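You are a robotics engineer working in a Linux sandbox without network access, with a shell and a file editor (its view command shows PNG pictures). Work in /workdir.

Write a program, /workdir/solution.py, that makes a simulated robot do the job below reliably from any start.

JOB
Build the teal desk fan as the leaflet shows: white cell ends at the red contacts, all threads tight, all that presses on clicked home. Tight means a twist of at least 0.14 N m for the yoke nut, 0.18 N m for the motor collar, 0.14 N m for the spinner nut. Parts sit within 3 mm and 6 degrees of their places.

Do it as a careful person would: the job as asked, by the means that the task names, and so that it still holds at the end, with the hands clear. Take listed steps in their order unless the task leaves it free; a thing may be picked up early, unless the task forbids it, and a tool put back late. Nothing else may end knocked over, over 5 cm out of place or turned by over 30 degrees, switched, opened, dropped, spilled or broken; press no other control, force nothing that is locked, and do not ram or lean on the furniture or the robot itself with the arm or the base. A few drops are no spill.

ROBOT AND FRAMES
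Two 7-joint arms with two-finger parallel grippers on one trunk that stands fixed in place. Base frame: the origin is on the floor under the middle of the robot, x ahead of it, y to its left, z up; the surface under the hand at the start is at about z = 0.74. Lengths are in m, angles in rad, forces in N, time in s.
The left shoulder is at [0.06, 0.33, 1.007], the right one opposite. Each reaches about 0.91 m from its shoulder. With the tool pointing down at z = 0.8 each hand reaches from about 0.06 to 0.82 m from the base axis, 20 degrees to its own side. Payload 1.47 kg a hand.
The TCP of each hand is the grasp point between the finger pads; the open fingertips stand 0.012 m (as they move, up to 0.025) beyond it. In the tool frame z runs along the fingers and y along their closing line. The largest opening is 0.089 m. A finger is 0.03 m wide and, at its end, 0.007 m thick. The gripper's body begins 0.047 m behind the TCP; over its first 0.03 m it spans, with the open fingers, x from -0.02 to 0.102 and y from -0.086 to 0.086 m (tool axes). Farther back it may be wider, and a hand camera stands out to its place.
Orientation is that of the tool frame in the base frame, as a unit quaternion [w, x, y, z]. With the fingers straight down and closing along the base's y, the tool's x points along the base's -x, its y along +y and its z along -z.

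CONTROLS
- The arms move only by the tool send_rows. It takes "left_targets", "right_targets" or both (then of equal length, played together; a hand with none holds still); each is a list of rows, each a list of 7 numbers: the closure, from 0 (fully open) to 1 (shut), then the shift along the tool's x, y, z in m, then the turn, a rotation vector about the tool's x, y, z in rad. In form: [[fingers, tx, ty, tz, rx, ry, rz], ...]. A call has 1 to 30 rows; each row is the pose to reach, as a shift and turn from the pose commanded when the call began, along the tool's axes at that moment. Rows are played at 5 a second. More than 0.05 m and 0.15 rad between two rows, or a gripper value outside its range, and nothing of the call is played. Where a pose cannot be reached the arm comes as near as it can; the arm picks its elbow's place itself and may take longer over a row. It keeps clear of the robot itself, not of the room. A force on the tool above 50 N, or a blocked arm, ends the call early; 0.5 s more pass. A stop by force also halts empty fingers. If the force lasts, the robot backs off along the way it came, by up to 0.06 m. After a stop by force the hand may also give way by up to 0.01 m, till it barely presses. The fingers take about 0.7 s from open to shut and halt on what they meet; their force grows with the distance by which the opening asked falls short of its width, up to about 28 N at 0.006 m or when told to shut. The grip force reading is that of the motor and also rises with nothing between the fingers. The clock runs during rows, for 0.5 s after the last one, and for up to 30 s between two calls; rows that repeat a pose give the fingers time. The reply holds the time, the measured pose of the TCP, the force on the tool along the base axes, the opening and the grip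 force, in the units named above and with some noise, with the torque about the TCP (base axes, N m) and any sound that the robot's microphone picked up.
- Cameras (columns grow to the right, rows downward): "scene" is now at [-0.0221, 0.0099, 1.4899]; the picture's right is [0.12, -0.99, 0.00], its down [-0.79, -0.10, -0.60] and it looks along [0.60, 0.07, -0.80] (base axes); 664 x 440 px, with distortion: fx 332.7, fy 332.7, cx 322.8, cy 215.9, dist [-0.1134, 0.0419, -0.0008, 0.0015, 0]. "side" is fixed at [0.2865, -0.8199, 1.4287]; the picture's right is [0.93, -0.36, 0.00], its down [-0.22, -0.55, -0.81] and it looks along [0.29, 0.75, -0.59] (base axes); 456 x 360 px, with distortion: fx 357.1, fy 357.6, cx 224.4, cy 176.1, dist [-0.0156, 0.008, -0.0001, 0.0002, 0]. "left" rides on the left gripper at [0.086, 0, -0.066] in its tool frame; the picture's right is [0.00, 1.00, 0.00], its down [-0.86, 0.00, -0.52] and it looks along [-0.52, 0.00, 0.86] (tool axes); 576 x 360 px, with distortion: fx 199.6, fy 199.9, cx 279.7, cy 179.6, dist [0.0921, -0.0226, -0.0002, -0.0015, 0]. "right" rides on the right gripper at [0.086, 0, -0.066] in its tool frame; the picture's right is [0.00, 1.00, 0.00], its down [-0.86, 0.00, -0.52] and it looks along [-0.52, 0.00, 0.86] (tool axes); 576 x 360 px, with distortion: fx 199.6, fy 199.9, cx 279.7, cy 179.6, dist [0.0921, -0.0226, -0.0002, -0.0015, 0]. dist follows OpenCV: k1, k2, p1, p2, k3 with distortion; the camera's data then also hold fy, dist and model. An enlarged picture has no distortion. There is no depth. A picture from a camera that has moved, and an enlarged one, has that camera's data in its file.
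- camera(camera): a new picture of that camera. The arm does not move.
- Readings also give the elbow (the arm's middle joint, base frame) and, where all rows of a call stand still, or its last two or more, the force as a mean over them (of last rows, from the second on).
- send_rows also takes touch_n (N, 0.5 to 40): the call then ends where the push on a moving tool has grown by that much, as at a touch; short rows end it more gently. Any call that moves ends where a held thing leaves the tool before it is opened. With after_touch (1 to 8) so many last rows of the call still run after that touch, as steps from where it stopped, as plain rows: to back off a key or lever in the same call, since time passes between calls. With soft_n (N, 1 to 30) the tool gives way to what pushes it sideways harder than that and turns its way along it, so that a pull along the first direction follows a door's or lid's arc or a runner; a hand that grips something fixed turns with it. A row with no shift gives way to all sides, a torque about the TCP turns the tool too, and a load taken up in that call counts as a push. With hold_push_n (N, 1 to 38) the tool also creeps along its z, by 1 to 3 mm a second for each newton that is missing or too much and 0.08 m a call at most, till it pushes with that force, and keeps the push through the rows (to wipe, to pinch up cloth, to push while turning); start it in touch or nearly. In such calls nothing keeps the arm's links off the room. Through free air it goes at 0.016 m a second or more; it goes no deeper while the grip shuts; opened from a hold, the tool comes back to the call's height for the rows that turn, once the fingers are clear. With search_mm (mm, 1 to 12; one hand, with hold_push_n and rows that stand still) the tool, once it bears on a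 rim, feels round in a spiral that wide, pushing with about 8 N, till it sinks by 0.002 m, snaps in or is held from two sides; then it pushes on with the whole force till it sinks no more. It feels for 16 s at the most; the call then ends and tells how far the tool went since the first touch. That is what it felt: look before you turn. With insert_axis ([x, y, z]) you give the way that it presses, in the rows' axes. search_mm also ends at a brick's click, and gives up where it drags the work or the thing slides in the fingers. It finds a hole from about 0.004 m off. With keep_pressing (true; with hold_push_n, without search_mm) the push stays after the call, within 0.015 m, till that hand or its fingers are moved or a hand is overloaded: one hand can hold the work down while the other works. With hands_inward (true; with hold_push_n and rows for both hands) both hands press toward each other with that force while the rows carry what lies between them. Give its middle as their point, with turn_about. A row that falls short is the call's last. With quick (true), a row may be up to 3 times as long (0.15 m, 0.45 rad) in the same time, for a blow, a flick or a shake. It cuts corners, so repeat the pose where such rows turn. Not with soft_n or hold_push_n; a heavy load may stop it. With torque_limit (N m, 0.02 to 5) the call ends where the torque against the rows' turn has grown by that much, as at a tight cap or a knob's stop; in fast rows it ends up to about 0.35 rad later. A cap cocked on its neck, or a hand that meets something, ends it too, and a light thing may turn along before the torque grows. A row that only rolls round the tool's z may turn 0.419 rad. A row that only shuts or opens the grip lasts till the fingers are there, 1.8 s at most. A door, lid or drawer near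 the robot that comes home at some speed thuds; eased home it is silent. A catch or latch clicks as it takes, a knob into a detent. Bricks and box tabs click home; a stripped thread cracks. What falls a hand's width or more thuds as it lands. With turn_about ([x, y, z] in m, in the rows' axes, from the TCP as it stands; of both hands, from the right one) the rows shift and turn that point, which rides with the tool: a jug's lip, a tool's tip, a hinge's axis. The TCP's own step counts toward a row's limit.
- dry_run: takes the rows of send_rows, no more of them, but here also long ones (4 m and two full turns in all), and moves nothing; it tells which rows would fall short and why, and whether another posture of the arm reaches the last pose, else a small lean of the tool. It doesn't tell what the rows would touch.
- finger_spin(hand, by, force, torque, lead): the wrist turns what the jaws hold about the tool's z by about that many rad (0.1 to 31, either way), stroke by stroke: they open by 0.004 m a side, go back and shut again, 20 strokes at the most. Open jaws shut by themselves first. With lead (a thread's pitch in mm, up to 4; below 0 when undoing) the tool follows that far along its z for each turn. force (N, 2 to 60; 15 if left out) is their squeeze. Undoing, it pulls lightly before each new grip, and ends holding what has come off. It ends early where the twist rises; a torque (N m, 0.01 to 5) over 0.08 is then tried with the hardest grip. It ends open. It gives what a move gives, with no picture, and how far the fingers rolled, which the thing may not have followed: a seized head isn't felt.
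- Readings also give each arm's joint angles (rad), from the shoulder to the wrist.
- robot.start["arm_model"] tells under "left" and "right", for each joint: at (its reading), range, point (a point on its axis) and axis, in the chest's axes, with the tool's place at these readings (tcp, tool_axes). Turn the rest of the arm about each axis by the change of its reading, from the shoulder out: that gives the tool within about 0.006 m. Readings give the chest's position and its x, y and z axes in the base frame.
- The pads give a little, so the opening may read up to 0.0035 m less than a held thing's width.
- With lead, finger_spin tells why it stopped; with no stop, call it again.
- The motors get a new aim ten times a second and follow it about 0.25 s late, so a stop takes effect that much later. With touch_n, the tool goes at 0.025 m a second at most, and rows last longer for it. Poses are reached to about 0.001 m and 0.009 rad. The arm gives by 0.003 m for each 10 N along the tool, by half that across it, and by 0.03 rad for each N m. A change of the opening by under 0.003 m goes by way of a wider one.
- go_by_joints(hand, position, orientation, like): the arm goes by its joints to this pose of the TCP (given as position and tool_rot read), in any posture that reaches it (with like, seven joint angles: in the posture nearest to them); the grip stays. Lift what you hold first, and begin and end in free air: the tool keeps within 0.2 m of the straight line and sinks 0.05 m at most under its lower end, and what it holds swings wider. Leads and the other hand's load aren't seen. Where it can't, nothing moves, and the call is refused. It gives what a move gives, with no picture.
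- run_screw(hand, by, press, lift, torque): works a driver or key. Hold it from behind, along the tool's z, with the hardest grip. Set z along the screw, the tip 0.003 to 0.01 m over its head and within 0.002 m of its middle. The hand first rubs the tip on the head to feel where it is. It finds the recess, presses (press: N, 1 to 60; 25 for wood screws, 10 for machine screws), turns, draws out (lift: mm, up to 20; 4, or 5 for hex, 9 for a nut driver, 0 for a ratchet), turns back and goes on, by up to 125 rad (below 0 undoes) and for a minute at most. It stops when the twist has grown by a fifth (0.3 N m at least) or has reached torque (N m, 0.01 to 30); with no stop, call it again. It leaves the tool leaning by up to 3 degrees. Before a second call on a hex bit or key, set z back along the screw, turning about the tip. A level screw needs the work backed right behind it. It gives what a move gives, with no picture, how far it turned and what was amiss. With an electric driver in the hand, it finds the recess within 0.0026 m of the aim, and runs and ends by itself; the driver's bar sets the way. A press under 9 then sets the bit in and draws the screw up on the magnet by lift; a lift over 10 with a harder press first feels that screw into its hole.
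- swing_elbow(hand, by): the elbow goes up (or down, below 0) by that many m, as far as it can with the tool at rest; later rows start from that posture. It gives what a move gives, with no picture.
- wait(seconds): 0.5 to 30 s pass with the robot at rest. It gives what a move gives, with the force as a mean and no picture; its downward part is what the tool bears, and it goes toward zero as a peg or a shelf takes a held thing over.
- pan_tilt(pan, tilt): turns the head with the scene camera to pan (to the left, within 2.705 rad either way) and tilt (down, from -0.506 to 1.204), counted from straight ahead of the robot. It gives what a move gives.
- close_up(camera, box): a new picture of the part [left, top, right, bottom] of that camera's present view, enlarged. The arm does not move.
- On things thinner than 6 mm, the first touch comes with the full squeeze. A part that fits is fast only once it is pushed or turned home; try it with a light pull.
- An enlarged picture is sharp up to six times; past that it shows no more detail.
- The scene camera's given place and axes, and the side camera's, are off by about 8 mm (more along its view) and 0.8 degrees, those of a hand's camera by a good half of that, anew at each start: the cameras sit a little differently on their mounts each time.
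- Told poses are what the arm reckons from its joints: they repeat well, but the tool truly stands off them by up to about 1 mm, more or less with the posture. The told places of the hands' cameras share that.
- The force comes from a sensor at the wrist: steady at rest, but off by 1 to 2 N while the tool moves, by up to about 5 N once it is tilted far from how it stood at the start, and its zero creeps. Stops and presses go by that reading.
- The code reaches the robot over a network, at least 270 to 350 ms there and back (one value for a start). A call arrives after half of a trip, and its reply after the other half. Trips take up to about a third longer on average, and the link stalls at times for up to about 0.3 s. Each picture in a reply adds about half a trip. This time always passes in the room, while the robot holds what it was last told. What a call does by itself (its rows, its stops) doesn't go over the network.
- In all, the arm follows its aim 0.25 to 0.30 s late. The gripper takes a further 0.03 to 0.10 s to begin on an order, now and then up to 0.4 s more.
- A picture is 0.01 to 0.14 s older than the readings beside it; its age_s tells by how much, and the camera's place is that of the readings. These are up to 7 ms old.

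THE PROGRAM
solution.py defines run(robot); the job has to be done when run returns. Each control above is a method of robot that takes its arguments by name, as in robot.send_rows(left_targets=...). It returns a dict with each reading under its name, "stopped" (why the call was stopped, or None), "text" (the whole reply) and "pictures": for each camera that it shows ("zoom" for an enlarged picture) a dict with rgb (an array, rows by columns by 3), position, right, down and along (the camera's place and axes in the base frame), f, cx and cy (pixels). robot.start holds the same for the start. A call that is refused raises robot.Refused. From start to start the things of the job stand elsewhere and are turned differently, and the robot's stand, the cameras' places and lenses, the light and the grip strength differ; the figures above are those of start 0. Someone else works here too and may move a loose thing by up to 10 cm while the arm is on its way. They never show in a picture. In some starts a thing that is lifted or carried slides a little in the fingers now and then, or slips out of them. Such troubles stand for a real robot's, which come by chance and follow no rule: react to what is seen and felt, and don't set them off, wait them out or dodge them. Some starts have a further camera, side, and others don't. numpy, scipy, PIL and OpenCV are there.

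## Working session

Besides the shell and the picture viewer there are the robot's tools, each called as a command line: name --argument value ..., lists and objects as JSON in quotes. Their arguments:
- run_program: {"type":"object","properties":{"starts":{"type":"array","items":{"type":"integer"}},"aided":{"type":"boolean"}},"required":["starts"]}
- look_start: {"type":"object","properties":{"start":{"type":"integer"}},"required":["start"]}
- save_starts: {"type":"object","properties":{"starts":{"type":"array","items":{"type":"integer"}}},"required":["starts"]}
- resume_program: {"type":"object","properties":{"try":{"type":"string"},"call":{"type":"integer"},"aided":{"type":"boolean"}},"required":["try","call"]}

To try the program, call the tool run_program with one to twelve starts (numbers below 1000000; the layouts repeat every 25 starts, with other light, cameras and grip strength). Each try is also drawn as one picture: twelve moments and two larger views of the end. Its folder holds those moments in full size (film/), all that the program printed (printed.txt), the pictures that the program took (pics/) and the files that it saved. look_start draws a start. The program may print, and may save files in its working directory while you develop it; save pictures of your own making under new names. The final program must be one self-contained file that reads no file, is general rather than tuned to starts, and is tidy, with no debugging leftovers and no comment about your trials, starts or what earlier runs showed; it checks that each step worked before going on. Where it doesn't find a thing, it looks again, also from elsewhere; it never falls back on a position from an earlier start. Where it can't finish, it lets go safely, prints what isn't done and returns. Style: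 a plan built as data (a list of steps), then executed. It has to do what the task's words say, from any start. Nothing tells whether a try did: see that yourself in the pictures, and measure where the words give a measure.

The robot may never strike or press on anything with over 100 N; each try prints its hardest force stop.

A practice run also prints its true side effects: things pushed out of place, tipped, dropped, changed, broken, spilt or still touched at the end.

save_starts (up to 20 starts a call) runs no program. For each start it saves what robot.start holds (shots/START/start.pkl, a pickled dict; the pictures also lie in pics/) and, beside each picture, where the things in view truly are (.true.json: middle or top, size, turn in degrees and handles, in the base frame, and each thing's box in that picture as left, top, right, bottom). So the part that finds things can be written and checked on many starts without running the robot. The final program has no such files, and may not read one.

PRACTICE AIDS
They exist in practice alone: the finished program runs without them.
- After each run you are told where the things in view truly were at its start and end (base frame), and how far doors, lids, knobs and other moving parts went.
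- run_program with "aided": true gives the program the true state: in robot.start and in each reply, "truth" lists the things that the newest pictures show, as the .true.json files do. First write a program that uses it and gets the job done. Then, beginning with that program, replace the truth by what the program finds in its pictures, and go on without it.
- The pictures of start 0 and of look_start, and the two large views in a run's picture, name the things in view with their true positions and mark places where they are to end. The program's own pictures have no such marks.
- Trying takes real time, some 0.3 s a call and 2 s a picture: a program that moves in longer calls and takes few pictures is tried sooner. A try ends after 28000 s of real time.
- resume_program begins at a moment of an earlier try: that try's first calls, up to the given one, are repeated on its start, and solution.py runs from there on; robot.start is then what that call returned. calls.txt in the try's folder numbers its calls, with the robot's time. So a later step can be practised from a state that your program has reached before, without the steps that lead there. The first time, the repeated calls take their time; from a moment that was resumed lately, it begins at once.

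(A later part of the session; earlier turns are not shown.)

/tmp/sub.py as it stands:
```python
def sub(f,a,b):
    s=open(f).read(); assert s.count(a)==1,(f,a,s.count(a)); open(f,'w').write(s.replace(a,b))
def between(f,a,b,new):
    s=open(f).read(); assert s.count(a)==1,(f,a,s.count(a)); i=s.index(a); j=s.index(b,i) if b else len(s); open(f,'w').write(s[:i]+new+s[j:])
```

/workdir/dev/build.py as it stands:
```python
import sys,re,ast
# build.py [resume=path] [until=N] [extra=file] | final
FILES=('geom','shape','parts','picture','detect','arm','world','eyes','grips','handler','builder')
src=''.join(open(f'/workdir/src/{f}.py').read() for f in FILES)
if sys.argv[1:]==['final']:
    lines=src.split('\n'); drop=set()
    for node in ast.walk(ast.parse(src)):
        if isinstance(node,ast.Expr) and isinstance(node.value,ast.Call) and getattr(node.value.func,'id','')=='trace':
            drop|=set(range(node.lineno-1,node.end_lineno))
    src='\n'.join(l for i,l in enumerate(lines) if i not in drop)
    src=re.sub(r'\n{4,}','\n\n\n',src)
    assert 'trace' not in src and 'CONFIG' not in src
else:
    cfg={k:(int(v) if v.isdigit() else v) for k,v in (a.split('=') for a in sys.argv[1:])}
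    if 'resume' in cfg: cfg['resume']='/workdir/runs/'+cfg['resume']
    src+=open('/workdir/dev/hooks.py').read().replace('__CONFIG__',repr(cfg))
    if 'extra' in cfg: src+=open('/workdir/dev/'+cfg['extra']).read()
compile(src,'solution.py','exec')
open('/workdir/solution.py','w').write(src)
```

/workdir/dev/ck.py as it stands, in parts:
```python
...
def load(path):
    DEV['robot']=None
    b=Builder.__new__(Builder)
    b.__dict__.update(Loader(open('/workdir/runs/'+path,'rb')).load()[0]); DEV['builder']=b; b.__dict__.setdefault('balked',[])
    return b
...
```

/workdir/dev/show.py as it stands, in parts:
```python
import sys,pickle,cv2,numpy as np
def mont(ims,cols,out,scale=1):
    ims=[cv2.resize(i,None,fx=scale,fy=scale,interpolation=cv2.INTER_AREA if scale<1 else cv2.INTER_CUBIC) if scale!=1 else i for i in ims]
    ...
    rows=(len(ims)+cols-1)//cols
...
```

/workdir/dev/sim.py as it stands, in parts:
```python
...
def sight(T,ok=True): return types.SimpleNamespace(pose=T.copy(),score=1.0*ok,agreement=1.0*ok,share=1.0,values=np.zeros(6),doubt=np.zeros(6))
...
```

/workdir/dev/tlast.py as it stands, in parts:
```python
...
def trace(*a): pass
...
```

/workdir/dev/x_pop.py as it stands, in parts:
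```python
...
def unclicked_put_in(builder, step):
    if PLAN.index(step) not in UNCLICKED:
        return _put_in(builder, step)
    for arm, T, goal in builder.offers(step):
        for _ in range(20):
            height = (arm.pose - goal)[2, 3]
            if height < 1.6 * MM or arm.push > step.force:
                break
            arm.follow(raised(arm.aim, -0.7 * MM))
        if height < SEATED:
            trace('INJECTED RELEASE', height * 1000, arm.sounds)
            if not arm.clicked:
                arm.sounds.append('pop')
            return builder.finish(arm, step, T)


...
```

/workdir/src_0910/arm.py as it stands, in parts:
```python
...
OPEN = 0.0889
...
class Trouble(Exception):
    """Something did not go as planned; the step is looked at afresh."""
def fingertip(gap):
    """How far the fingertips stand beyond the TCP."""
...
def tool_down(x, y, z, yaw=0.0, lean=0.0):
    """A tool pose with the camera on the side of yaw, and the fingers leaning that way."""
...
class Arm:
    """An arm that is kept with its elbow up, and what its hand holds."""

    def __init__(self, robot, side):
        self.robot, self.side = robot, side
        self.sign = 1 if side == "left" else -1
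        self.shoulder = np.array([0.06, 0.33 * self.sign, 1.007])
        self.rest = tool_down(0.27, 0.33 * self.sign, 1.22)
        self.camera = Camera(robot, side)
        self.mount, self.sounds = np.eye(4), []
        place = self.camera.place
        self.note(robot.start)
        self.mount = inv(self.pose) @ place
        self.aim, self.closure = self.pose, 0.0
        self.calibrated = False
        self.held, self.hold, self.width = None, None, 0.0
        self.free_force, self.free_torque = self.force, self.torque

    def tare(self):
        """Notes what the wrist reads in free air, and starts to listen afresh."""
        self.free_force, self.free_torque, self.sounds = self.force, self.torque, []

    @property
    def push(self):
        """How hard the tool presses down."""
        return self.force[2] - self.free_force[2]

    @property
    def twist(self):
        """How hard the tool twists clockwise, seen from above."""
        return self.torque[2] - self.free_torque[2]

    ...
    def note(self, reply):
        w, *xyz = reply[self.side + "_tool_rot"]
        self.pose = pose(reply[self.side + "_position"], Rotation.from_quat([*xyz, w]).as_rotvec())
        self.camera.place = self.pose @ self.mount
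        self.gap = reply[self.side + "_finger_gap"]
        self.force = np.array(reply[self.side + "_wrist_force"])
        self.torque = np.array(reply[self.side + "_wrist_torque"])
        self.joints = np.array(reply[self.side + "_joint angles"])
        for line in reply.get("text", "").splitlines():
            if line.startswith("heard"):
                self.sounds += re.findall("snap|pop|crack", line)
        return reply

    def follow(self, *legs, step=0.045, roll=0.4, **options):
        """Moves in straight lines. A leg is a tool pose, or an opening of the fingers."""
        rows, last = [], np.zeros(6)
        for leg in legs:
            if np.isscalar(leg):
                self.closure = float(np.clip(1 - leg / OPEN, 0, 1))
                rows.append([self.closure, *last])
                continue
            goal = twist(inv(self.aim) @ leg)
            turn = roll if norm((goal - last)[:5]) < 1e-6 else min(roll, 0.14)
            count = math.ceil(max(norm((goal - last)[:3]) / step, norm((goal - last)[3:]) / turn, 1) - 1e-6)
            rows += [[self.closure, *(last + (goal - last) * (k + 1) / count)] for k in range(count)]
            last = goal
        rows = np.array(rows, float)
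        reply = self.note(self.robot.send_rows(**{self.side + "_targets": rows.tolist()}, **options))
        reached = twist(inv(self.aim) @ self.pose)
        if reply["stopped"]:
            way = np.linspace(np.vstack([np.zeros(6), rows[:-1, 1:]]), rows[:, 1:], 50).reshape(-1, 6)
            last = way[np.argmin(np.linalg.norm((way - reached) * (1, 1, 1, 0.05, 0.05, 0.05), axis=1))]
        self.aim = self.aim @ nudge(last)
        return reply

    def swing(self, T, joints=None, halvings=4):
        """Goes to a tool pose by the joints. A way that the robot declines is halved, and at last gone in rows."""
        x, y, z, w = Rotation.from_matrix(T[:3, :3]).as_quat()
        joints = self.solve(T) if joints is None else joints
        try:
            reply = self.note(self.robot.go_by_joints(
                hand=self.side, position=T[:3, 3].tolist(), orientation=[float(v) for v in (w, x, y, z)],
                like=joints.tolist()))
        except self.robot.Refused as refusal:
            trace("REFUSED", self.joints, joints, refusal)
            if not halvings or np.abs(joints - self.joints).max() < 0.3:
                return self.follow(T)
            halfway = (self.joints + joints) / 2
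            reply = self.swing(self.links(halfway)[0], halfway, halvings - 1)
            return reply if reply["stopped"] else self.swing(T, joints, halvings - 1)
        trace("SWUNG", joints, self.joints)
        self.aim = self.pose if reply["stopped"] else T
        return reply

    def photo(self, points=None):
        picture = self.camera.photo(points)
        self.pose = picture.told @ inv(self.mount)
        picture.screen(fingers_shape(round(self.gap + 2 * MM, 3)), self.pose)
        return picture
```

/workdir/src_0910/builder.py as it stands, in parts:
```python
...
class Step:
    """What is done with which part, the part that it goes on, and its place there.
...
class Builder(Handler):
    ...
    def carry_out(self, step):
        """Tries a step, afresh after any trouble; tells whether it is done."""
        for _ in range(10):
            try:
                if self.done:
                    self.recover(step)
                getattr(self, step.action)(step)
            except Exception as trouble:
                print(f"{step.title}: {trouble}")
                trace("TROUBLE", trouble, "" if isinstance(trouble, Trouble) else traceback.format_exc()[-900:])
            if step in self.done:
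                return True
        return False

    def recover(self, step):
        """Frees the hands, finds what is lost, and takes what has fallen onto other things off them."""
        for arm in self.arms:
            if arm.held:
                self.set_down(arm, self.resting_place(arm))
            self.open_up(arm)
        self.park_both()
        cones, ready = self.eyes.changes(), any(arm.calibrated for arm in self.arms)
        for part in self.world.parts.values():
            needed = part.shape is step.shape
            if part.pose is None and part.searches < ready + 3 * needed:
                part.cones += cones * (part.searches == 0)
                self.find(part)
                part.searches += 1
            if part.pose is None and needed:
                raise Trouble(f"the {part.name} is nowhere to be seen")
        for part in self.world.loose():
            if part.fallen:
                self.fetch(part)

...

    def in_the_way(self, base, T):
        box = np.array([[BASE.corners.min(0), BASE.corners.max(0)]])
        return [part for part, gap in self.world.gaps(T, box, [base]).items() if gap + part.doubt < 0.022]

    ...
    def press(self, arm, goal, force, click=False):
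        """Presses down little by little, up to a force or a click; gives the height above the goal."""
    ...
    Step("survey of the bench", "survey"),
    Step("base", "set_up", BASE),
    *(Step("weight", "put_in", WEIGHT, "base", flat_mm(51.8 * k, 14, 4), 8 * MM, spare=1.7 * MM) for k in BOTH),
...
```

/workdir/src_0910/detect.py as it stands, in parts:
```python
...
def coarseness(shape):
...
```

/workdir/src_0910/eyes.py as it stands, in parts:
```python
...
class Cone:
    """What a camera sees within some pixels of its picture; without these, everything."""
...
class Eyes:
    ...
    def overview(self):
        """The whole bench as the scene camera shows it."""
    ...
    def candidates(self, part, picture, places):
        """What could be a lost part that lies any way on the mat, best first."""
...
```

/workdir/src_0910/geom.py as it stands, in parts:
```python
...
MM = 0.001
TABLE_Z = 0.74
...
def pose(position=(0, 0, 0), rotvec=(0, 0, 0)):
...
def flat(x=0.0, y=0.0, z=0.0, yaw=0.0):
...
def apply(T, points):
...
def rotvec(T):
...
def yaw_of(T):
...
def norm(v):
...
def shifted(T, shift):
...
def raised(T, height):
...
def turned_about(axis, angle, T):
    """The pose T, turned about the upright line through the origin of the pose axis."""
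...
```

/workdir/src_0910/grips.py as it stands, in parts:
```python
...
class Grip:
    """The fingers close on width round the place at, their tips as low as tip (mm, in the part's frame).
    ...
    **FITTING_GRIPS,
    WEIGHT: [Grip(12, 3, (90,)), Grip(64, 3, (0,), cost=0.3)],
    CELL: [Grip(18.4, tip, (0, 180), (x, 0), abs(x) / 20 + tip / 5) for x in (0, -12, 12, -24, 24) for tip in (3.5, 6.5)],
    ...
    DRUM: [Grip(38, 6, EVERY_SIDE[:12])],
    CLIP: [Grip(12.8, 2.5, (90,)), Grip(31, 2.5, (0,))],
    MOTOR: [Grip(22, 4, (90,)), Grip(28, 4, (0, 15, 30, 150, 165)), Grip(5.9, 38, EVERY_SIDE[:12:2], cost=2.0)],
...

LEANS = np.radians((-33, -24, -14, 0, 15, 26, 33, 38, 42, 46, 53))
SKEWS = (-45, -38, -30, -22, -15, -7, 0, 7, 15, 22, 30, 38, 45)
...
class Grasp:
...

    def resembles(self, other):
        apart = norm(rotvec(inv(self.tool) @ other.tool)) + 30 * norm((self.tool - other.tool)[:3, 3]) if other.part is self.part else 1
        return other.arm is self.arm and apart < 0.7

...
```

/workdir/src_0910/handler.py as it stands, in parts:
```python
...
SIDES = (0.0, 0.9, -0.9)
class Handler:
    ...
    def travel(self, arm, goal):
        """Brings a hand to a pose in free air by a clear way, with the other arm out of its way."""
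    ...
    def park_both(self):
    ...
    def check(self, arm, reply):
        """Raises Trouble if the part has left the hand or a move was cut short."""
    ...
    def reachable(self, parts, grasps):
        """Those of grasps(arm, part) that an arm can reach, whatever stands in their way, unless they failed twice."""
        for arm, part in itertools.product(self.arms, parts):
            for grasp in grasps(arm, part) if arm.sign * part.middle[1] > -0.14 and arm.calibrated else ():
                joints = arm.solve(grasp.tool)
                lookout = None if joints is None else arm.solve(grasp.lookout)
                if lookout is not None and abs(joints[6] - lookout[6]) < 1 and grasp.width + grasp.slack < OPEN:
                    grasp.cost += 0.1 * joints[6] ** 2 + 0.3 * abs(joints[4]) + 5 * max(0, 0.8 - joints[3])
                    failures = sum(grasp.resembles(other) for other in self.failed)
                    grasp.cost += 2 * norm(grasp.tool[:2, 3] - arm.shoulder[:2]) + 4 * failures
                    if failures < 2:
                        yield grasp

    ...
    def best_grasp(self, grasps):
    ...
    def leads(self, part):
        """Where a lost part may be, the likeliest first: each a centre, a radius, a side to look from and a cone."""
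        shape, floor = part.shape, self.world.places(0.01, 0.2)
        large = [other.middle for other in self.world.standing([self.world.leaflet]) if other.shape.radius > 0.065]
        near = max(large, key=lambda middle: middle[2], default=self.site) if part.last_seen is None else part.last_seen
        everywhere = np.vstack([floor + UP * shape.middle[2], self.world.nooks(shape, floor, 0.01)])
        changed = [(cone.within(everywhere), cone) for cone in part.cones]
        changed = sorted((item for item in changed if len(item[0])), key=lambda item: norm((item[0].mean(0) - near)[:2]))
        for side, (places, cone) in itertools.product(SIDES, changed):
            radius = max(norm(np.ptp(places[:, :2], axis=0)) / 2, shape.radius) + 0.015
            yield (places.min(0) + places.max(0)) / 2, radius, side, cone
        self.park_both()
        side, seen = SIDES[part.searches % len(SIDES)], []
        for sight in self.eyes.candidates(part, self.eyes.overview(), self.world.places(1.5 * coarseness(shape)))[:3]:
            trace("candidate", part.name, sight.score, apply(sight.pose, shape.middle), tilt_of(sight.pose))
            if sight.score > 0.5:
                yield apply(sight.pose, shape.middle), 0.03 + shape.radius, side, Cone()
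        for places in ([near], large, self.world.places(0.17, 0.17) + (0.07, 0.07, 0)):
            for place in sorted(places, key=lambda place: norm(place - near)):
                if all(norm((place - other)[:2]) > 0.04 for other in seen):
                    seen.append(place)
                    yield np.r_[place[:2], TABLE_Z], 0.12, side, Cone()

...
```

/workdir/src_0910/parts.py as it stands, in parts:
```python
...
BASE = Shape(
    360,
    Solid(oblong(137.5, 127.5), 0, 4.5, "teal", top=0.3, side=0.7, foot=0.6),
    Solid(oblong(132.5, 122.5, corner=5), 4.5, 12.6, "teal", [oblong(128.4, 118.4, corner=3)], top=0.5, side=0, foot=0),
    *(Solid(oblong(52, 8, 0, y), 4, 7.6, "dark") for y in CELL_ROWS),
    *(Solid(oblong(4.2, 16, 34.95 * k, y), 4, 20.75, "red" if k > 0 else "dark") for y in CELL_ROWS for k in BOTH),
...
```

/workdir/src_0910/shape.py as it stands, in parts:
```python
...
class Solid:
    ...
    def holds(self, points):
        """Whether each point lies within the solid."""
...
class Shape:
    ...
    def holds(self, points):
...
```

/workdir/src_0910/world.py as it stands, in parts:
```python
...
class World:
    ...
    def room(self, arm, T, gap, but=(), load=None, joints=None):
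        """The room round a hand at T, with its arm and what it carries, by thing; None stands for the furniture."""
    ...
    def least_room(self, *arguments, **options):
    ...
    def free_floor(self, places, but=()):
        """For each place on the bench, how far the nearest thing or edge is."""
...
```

```bash
cd /workdir/dev; cat > /tmp/tsweep.py <<'E'
import sys,glob; sys.path.insert(0,'/workdir/dev')
A=sys.argv[1:]; sys.argv=sys.argv[:1]
import ck
from ck import *
if A: ck.LEANS=np.radians([-33, -24, -14, 0, 15, 26, 33, 38, 42, 46]+[float(a) for a in A])
X={}
for f in glob.glob('/workdir/runs/03[0-4]_start*/ck_1.pkl')+glob.glob('/workdir/runs/02*_start*/ck_1.pkl'):
    try: b=load(f[len('/workdir/runs/'):])
    except Exception: continue
    X[int(f.split('start')[1].split('/')[0])]=(f[len('/workdir/runs/'):],b.world.bench[0,3],b.world.bench[1,3],math.degrees(yaw_of(b.world.bench)))
if not A: print('bench x',np.percentile([v[1] for v in X.values()],[0,10,50,90,100]).round(3).tolist(),'yaw',np.percentile([v[3] for v in X.values()],[0,10,50,90,100]))
for s,name in ((118,'clip2'),(102,'weight1'),(108,'board'),(107,'spinner'),(105,'clip2'),(39,'knob2'),(121,'grille'),(122,'grille'),(100,'yoke'),(59,'clip1'),(59,'knob1'),(122,'board')):
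    out=[]
    for dx in (-0.01,0,0.01,0.02,0.03):
        ok=0
        for dy,dyaw in ((0,0),(0.02,0.03),(-0.02,-0.03),(0.02,-0.03),(-0.02,0.03)):
            b=load(X[s][0]); w=b.world; p=w.parts[name]
            for a in b.arms: a.calibrated=True
            for q in w.parts.values():
                if q is not p: q.pose=None
            p.pose=shifted(turned_about(p.pose,dyaw,p.pose),np.array([dx-0.008,dy,0])); p.doubt=0.004
            w.leaflet.pose=shifted(w.leaflet.pose,np.array([dx-0.008,dy,0])); w.leaflet.doubt=0.003; w.bench=shifted(w.bench,np.array([dx-0.008,dy,0]))
            g=b.best_grasp(b.reachable([p],functools.partial(fetching_grasps,awkward=False))) or b.best_grasp(b.reachable([p],functools.partial(fetching_grasps,awkward=True)))
            ok+=g is not None
        out.append(f'{min(norm((p.middle-a.shoulder)[:2]) for a in b.arms):.3f}:{ok}')
    print(s,name,round(X[s][1],3),out,flush=True)
E
(python /tmp/tsweep.py > /tmp/s1.txt &  python /tmp/tsweep.py 50 53 56 59 62 > /tmp/s2.txt; wait); cat /tmp/s1.txt /tmp/s2.txt
```

```text
bench x [0.592, 0.602, 0.615, 0.624, 0.668] yaw [-1.05 -0.57  0.1   0.65  1.38]
118 clip2 0.622 ['0.851:5', '0.861:3', '0.871:0', '0.881:0', '0.891:0']
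102 weight1 0.618 ['0.848:5', '0.858:4', '0.868:0', '0.878:0', '0.888:0']
108 board 0.647 ['0.814:5', '0.824:5', '0.834:5', '0.844:5', '0.854:5']
107 spinner 0.613 ['0.832:5', '0.842:5', '0.852:5', '0.862:5', '0.872:0']
105 clip2 0.615 ['0.826:5', '0.836:5', '0.846:5', '0.856:5', '0.866:4']
39 knob2 0.613 ['0.823:5', '0.833:5', '0.843:5', '0.853:5', '0.863:5']
121 grille 0.622 ['0.817:5', '0.826:5', '0.836:5', '0.845:5', '0.855:5']
122 grille 0.615 ['0.788:5', '0.798:5', '0.808:5', '0.818:5', '0.828:5']
100 yoke 0.626 ['0.812:5', '0.822:5', '0.832:5', '0.841:5', '0.851:5']
59 clip1 0.619 ['0.800:5', '0.810:5', '0.820:5', '0.830:5', '0.840:5']
59 knob1 0.619 ['0.791:5', '0.801:5', '0.810:5', '0.820:5', '0.829:5']
122 board 0.615 ['0.793:5', '0.803:5', '0.813:5', '0.823:5', '0.833:5']
118 clip2 0.622 ['0.851:5', '0.861:5', '0.871:5', '0.881:1', '0.891:0']
102 weight1 0.618 ['0.848:5', '0.858:5', '0.868:0', '0.878:0', '0.888:0']
108 board 0.647 ['0.814:5', '0.824:5', '0.834:5', '0.844:5', '0.854:5']
107 spinner 0.613 ['0.832:5', '0.842:5', '0.852:5', '0.862:5', '0.872:0']
105 clip2 0.615 ['0.826:5', '0.836:5', '0.846:5', '0.856:5', '0.866:4']
39 knob2 0.613 ['0.823:5', '0.833:5', '0.843:5', '0.853:5', '0.863:5']
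121 grille 0.622 ['0.817:5', '0.826:5', '0.836:5', '0.845:5', '0.855:5']
122 grille 0.615 ['0.788:5', '0.798:5', '0.808:5', '0.818:5', '0.828:5']
100 yoke 0.626 ['0.812:5', '0.822:5', '0.832:5', '0.841:5', '0.851:5']
59 clip1 0.619 ['0.800:5', '0.810:5', '0.820:5', '0.830:5', '0.840:5']
59 knob1 0.619 ['0.791:5', '0.801:5', '0.810:5', '0.820:5', '0.829:5']
122 board 0.615 ['0.793:5', '0.803:5', '0.813:5', '0.823:5', '0.833:5']
```

```bash
cd /workdir/dev; awk '/=== STEP 1[34]/{p=1} /=== STEP 15/{p=0} p' ../runs/034_start117/log.txt | grep -v -E "press|locate|held|lower|height|after|CHECKP" | cut -c1-230 | head -70
```

```text
[414 698s] === STEP 13 clip 
[416 701s] CHANGES 1.09 [(149, 437, 7, 4, 18.0), (165, 428, 8, 9, 55.5), (3, 403, 7, 7, 36.0), (459, 398, 9, 14, 98.0), (161, 345, 17, 10, 110.0), (117, 344, 7, 7, 36.0), (96, 342, 14, 7, 78.0), (584, 341, 17, 9, 113.0), (620, 340
[418 705s] spot clip1 0.91 #95
[420 708s] last look clip1 0.90 1.00 [0.19 0.01 0.   0.   0.   0.94] #96
[422 712s] shut clip1 30.80 31.00 [0.3 0.3 0. ] None 
[437 729s] === STEP 14 clip 
[439 732s] CHANGES 1.06 [(634, 435, 8, 6, 35.0), (647, 402, 11, 10, 71.0), (609, 388, 28, 12, 192.0), (601, 368, 7, 8, 42.0), (550, 343, 7, 7, 36.0), (472, 343, 27, 12, 191.0), (236, 343, 7, 7, 36.0), (212, 343, 7, 7, 36.0), (225,
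[441 736s] spot clip2 0.91 #100
[443 739s] last look clip2 0.69 1.00 [ 0.41  0.38  0.    0.    0.   -3.82] #101
[445 742s] shut clip2 0.00 12.80 [ 0.  -0.2  0.3] None 
[446 745s] TROUBLE the fingers did not get the clip2  
[448 748s] CHANGES 1.03 [(633, 434, 10, 7, 51.5), (648, 403, 15, 12, 80.0), (634, 395, 13, 10, 93.0), (610, 388, 7, 7, 36.0), (601, 368, 7, 8, 42.0), (584, 352, 8, 7, 42.0), (573, 346, 7, 8, 42.0), (550, 342, 8, 8, 49.0), (469, 34
[450 752s] spot clip2 0.07 #102
[450 752s] spot clip2 0.07 #103
[450 752s] TROUBLE the clip2 is not where it was seen  
[452 756s] CHANGES 1.05 [(462, 436, 7, 5, 24.0), (11, 433, 9, 8, 55.0), (0, 428, 5, 7, 24.0), (654, 406, 7, 7, 36.0), (642, 399, 7, 7, 36.0), (28, 392, 10, 7, 54.0), (623, 390, 16, 11, 105.0), (80, 390, 9, 7, 48.0), (90, 389, 19, 
[456 761s] VIEWS clip2 [0.79 0.47 0.76] 0.06 #105
[456 761s] on things clip2 0.69 0.51 0.89 [0.77 0.47 0.77] 1.51 #106
[460 776s] VIEWS clip2 [0.79 0.47 0.76] 0.06 #107
[460 776s] on things clip2 0.71 0.61 0.99 [0.77 0.46 0.76] 3.09 #108
[462 788s] leaflet  0.62 [-0.05 -0.09  0.    0.    0.   -0.16] #109
[464 806s] spot grille 0.82 #110
[466 810s] last look grille 0.76 0.82 [0.36 0.01 0.   0.   0.   0.  ] #111
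[468 814s] shut grille 41.90 42.20 [-0.8 -1.1 -0.1] None 
[471 820s] SWUNG [ 0.04  0.12  0.    2.32 -0.01  0.44  0.01] [-0.05  0.42  0.03  1.86 -0.04  0.6   0.05] 
[471 820s] TROUBLE the grille has slipped out of the fingers  
[474 825s] CHANGES 1.06 [(149, 437, 7, 4, 18.0), (0, 395, 28, 19, 244.0), (29, 391, 13, 9, 89.5), (130, 343, 58, 23, 495.0), (100, 342, 9, 7, 48.0), (352, 257, 8, 8, 49.0), (34, 181, 9, 8, 54.5), (604, 177, 9, 10, 69.5), (621, 175
[478 830s] VIEWS grille [0.77 0.42 0.78] 0.23 #113
[478 830s] spot cap 1.00 #114
[478 830s] on mat grille 0.74 0.86 [0.72 0.36 0.76] 0.00 #115
[478 830s] spot grille 0.80 #116
[482 834s] triangulate clip2 0.01 [777.87 463.5  769.27] 2.99 #117
[483 836s] TROUBLE the clip2 does not lie as it seemed to  
[485 839s] CHANGES 1.03 [(95, 389, 7, 7, 36.0), (135, 343, 52, 19, 462.0), (113, 343, 18, 9, 125.0), (98, 342, 8, 7, 42.0), (322, 250, 7, 7, 36.0), (111, 173, 12, 16, 112.5), (626, 150, 16, 17, 141.5), (582, 149, 7, 8, 42.0), (646
[489 845s] VIEWS clip2 [0.81 0.47 0.75] 0.05 #119
[489 845s] on mat clip2 0.19 0.16 [0.81 0.49 0.75] 0.00 #120
[489 845s] on mat clip2 0.18 0.09 [0.8  0.5  0.75] 0.00 #121
[489 845s] on mat clip2 0.18 0.14 [0.81 0.49 0.75] 3.14 #122
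[493 851s] VIEWS clip2 [0.81 0.47 0.75] 0.05 #123
[497 857s] VIEWS clip2 [0.81 0.47 0.75] 0.05 #124
[497 857s] on mat clip2 0.17 0.13 [0.81 0.49 0.75] 0.00 #125
[497 857s] on mat clip2 0.14 0.07 [0.8  0.49 0.75] 0.00 #126
[497 857s] on mat clip2 0.12 0.06 [0.81 0.49 0.75] 0.00 #127
[504 861s] candidate clip2 0.85 [0.81 0.02 0.75] 0.00 
[508 872s] VIEWS clip2 [0.81 0.02 0.75] 0.05 #128
[508 872s] on mat clip2 0.87 0.66 [0.81 0.02 0.75] 0.00 #129
[508 872s] spot clip2 0.90 #130
[511 879s] spot clip2 0.91 #131
[511 879s] spot clip2 0.91 #132
[513 883s] last look clip2 0.74 1.00 [ 0.08 -0.18  0.    0.    0.   -3.79] #133
[513 883s] spot clip2 0.86 #134
[515 887s] shut clip2 12.80 12.80 [-0.4  0.2  0. ] None 
[520 896s] set down [ 0.66  0.58 -1.08] [-0.4 -0.3  0.2] 
[524 902s] spot clip2 0.96 #136
[526 906s] last look clip2 0.90 1.00 [ 0.01 -0.06  0.    0.    0.   -0.47] #137
[528 909s] shut clip2 30.80 31.00 [ 0.  -0.1  0.1] None 
```

```bash
cd /workdir/src; PYTHONPATH=../dev python - <<'E'
from sub import *
# height gauge
sub('arm.py','''        self.mount, self.sounds = np.eye(4), []
''','''        self.mount, self.rise, self.sounds = np.eye(4), 0.0, []
''')
sub('arm.py','''    """An arm that is kept with its elbow up, and what its hand holds."""
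''','''    """An arm that is kept with its elbow up, and what its hand holds. Its tool stands rise higher than it is told."""
''')
sub('arm.py','''        self.pose = pose(reply[self.side + "_position"], Rotation.from_quat([*xyz, w]).as_rotvec())
        self.camera.place = self.pose @ self.mount
''','''        told = pose(reply[self.side + "_position"], Rotation.from_quat([*xyz, w]).as_rotvec())
        self.pose, self.camera.place = raised(told, self.rise), told @ self.mount
''')
sub('arm.py','''                hand=self.side, position=T[:3, 3].tolist(), orientation=[float(v) for v in (w, x, y, z)],
                like=joints.tolist()))''','''                hand=self.side, position=raised(T, -self.rise)[:3, 3].tolist(),
                orientation=[float(v) for v in (w, x, y, z)], like=joints.tolist()))''')
sub('arm.py','''        self.pose = picture.told @ inv(self.mount)
''','''        self.pose = raised(picture.told @ inv(self.mount), self.rise)
''')
sub('arm.py','''    def follow(self, *legs''','''    def correct_height(self, error):
        """Notes that the tool stands by error higher than was thought."""
        self.rise += error
        self.pose, self.aim = raised(self.pose, error), raised(self.aim, error)

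    def follow(self, *legs''')
sub('builder.py','''    def in_the_way(self, base, T):''','''    def touching(self, arm, gap):
        """A tool pose at which the fingertips meet a free spot of the bench, at middling reach."""
        places = self.world.places(0.02)
        reach = np.linalg.norm(places[:, :2] - arm.shoulder[:2], axis=1)
        cost = np.abs(reach - 0.5) + 0.3 * np.abs(places[:, 1] - 0.15 * arm.sign)
        for place in places[np.argsort(cost + 5 * np.maximum(0, 0.06 - self.world.free_floor(places)))]:
            T = tool_down(*place[:2], TABLE_Z + fingertip(gap) + 0.3 * MM, math.atan2(*(place - arm.shoulder)[1::-1]))
            clear = all(distance > (0.015 if thing else 0) for thing, distance in self.world.room(arm, T, gap).items())
            if clear and self.world.least_room(arm, raised(T, 0.07), OPEN) > 0.015:
                return T
        raise Trouble("there is no free spot on the bench")

    def gauge_hands(self, step):
        """Learns how high each hand truly stands, from a light touch of its fingertips on the bench."""
        for arm in self.arms:
            T = self.touching(arm, 0.02)
            self.travel(arm, raised(T, 0.07))
            arm.tare()
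            if not arm.follow(0.02, raised(T, 6 * MM), touch_n=3)["stopped"]:
                arm.follow(raised(T, -4 * MM), touch_n=3, step=1.5 * MM)
                self.press(arm, raised(T, -2 * MM), 2)
            height, touched = (arm.pose - T)[2, 3], arm.push > 1.5
            trace("touch", arm.side, T[:2, 3], height * 1000, arm.push)
            self.check(arm, arm.follow(raised(T, 0.07), OPEN))
            if not touched or height > 4 * MM:
                self.world.taken.append(T[:3, 3])
                raise Trouble(f"the {arm.side} hand has not felt the bench")
            arm.correct_height(-height)
        self.done.add(step)

    def in_the_way(self, base, T):''')
sub('builder.py','''    Step("base", "set_up", BASE),''','''    Step("height of the hands", "gauge_hands"),
    Step("base", "set_up", BASE),''')
sub('builder.py','for _ in range(10):\n            try:','for _ in range(20):\n            try:')
sub('builder.py','''                part.cones += cones * (part.searches == 0)
''','''                part.cones += cones * (part.searches == 0 and part.last_seen is not None)
''')
# grips
sub('grips.py','38, 42, 46, 53))','38, 42, 46, 50, 53, 56, 59, 62))')
sub('grips.py','WEIGHT: [Grip(12, 3, (90,)), Grip(64, 3, (0,), cost=0.3)],','WEIGHT: [Grip(12, 3, (90,)), Grip(64, 3, (0,), cost=0.3), Grip(12, 3, (90,), (0, -18), 3.0)],')
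sub('grips.py','CLIP: [Grip(12.8, 2.5, (90,)), Grip(31, 2.5, (0,))],','CLIP: [Grip(12.8, 2.5, (90,)), Grip(31, 2.5, (0,)), Grip(12.8, 2.5, (90,), (0, -8), 3.0)],')
between('grips.py','    def resembles(self, other):','    @property\n    def lookout','''    def resemblance(self, other):
        """1 for much the same grasp, a half if only the fingers come to the same places, else 0."""
        if other.part is not self.part:
            return 0
        turns = (norm(rotvec(inv(self.tool @ flat(yaw=yaw)) @ other.tool)) for yaw in (0, math.pi))
        same, mirrored = (turn + 30 * norm((self.tool - other.tool)[:3, 3]) < 0.7 for turn in turns)
        return 1 if same and other.arm is self.arm else 0.5 * (same or mirrored)

''')
sub('handler.py','grasp.resembles(other)','grasp.resemblance(other)')
between('handler.py','''        for side, (places, cone) in itertools.product(SIDES, changed):''','''        for places in ([near], large,''','''        self.park_both()
        side, seen = SIDES[part.searches % len(SIDES)], []
        sights = self.eyes.candidates(part, self.eyes.overview(), self.world.places(1.5 * coarseness(shape)))[:3]
        trace("candidates", part.name, [(round(sight.score, 2), apply(sight.pose, shape.middle)) for sight in sights])
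        sights = [(sight.score, (apply(sight.pose, shape.middle), 0.03 + shape.radius, side, Cone())) for sight in sights]
        yield from (lead for value, lead in sights if value > 0.75)
        for each_side, (places, cone) in itertools.product(SIDES, changed):
            radius = max(norm(np.ptp(places[:, :2], axis=0)) / 2, shape.radius) + 0.015
            yield (places.min(0) + places.max(0)) / 2, radius, each_side, cone
        yield from (lead for value, lead in sights if 0.5 < value <= 0.75)
''')
E
sed -n '/def leads/,/def find/p' handler.py; grep -n -A8 "def resemblance" grips.py; cd ../dev; python /tmp/tsweep.py 50 53 56 59 62 | head -3
```

```text
    def leads(self, part):
        """Where a lost part may be, the likeliest first: each a centre, a radius, a side to look from and a cone."""
        shape, floor = part.shape, self.world.places(0.01, 0.2)
        large = [other.middle for other in self.world.standing([self.world.leaflet]) if other.shape.radius > 0.065]
        near = max(large, key=lambda middle: middle[2], default=self.site) if part.last_seen is None else part.last_seen
        everywhere = np.vstack([floor + UP * shape.middle[2], self.world.nooks(shape, floor, 0.01)])
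        changed = [(cone.within(everywhere), cone) for cone in part.cones]
        changed = sorted((item for item in changed if len(item[0])), key=lambda item: norm((item[0].mean(0) - near)[:2]))
        self.park_both()
        side, seen = SIDES[part.searches % len(SIDES)], []
        sights = self.eyes.candidates(part, self.eyes.overview(), self.world.places(1.5 * coarseness(shape)))[:3]
        trace("candidates", part.name, [(round(sight.score, 2), apply(sight.pose, shape.middle)) for sight in sights])
        sights = [(sight.score, (apply(sight.pose, shape.middle), 0.03 + shape.radius, side, Cone())) for sight in sights]
        yield from (lead for value, lead in sights if value > 0.75)
        for each_side, (places, cone) in itertools.product(SIDES, changed):
            radius = max(norm(np.ptp(places[:, :2], axis=0)) / 2, shape.radius) + 0.015
            yield (places.min(0) + places.max(0)) / 2, radius, each_side, cone
        yield from (lead for value, lead in sights if 0.5 < value <= 0.75)
        for places in ([near], large, self.world.places(0.17, 0.17) + (0.07, 0.07, 0)):
            for place in sorted(places, key=lambda place: norm(place - near)):
                if all(norm((place - other)[:2]) > 0.04 for other in seen):
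                    seen.append(place)
                    yield np.r_[place[:2], TABLE_Z], 0.12, side, Cone()

    def find(self, part):
85:    def resemblance(self, other):
86-        """1 for much the same grasp, a half if only the fingers come to the same places, else 0."""
87-        if other.part is not self.part:
88-            return 0
89-        turns = (norm(rotvec(inv(self.tool @ flat(yaw=yaw)) @ other.tool)) for yaw in (0, math.pi))
90-        same, mirrored = (turn + 30 * norm((self.tool - other.tool)[:3, 3]) < 0.7 for turn in turns)
91-        return 1 if same and other.arm is self.arm else 0.5 * (same or mirrored)
92-
93-    @property
118 clip2 0.622 ['0.851:5', '0.861:5', '0.871:5', '0.881:1', '0.891:0']
102 weight1 0.618 ['0.848:5', '0.858:5', '0.868:5', '0.878:0', '0.888:0']
108 board 0.647 ['0.814:5', '0.824:5', '0.834:5', '0.844:5', '0.854:5']Traceback (most recent call last):
  File "/tmp/tsweep.py", line 26, in <module>
    print(s,name,round(X[s][1],3),out,flush=True)
    ~~~~~^^^^^^^^^^^^^^^^^^^^^^^^^^^^^^^^^^^^^^^^
BrokenPipeError: [Errno 32] Broken pipe
Exception ignored on flushing sys.stdout:
BrokenPipeError: [Errno 32] Broken pipe
```

```bash
cd /workdir/dev; python build.py; cp -r ../src ../src_1005
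```

```text
(no output)
```

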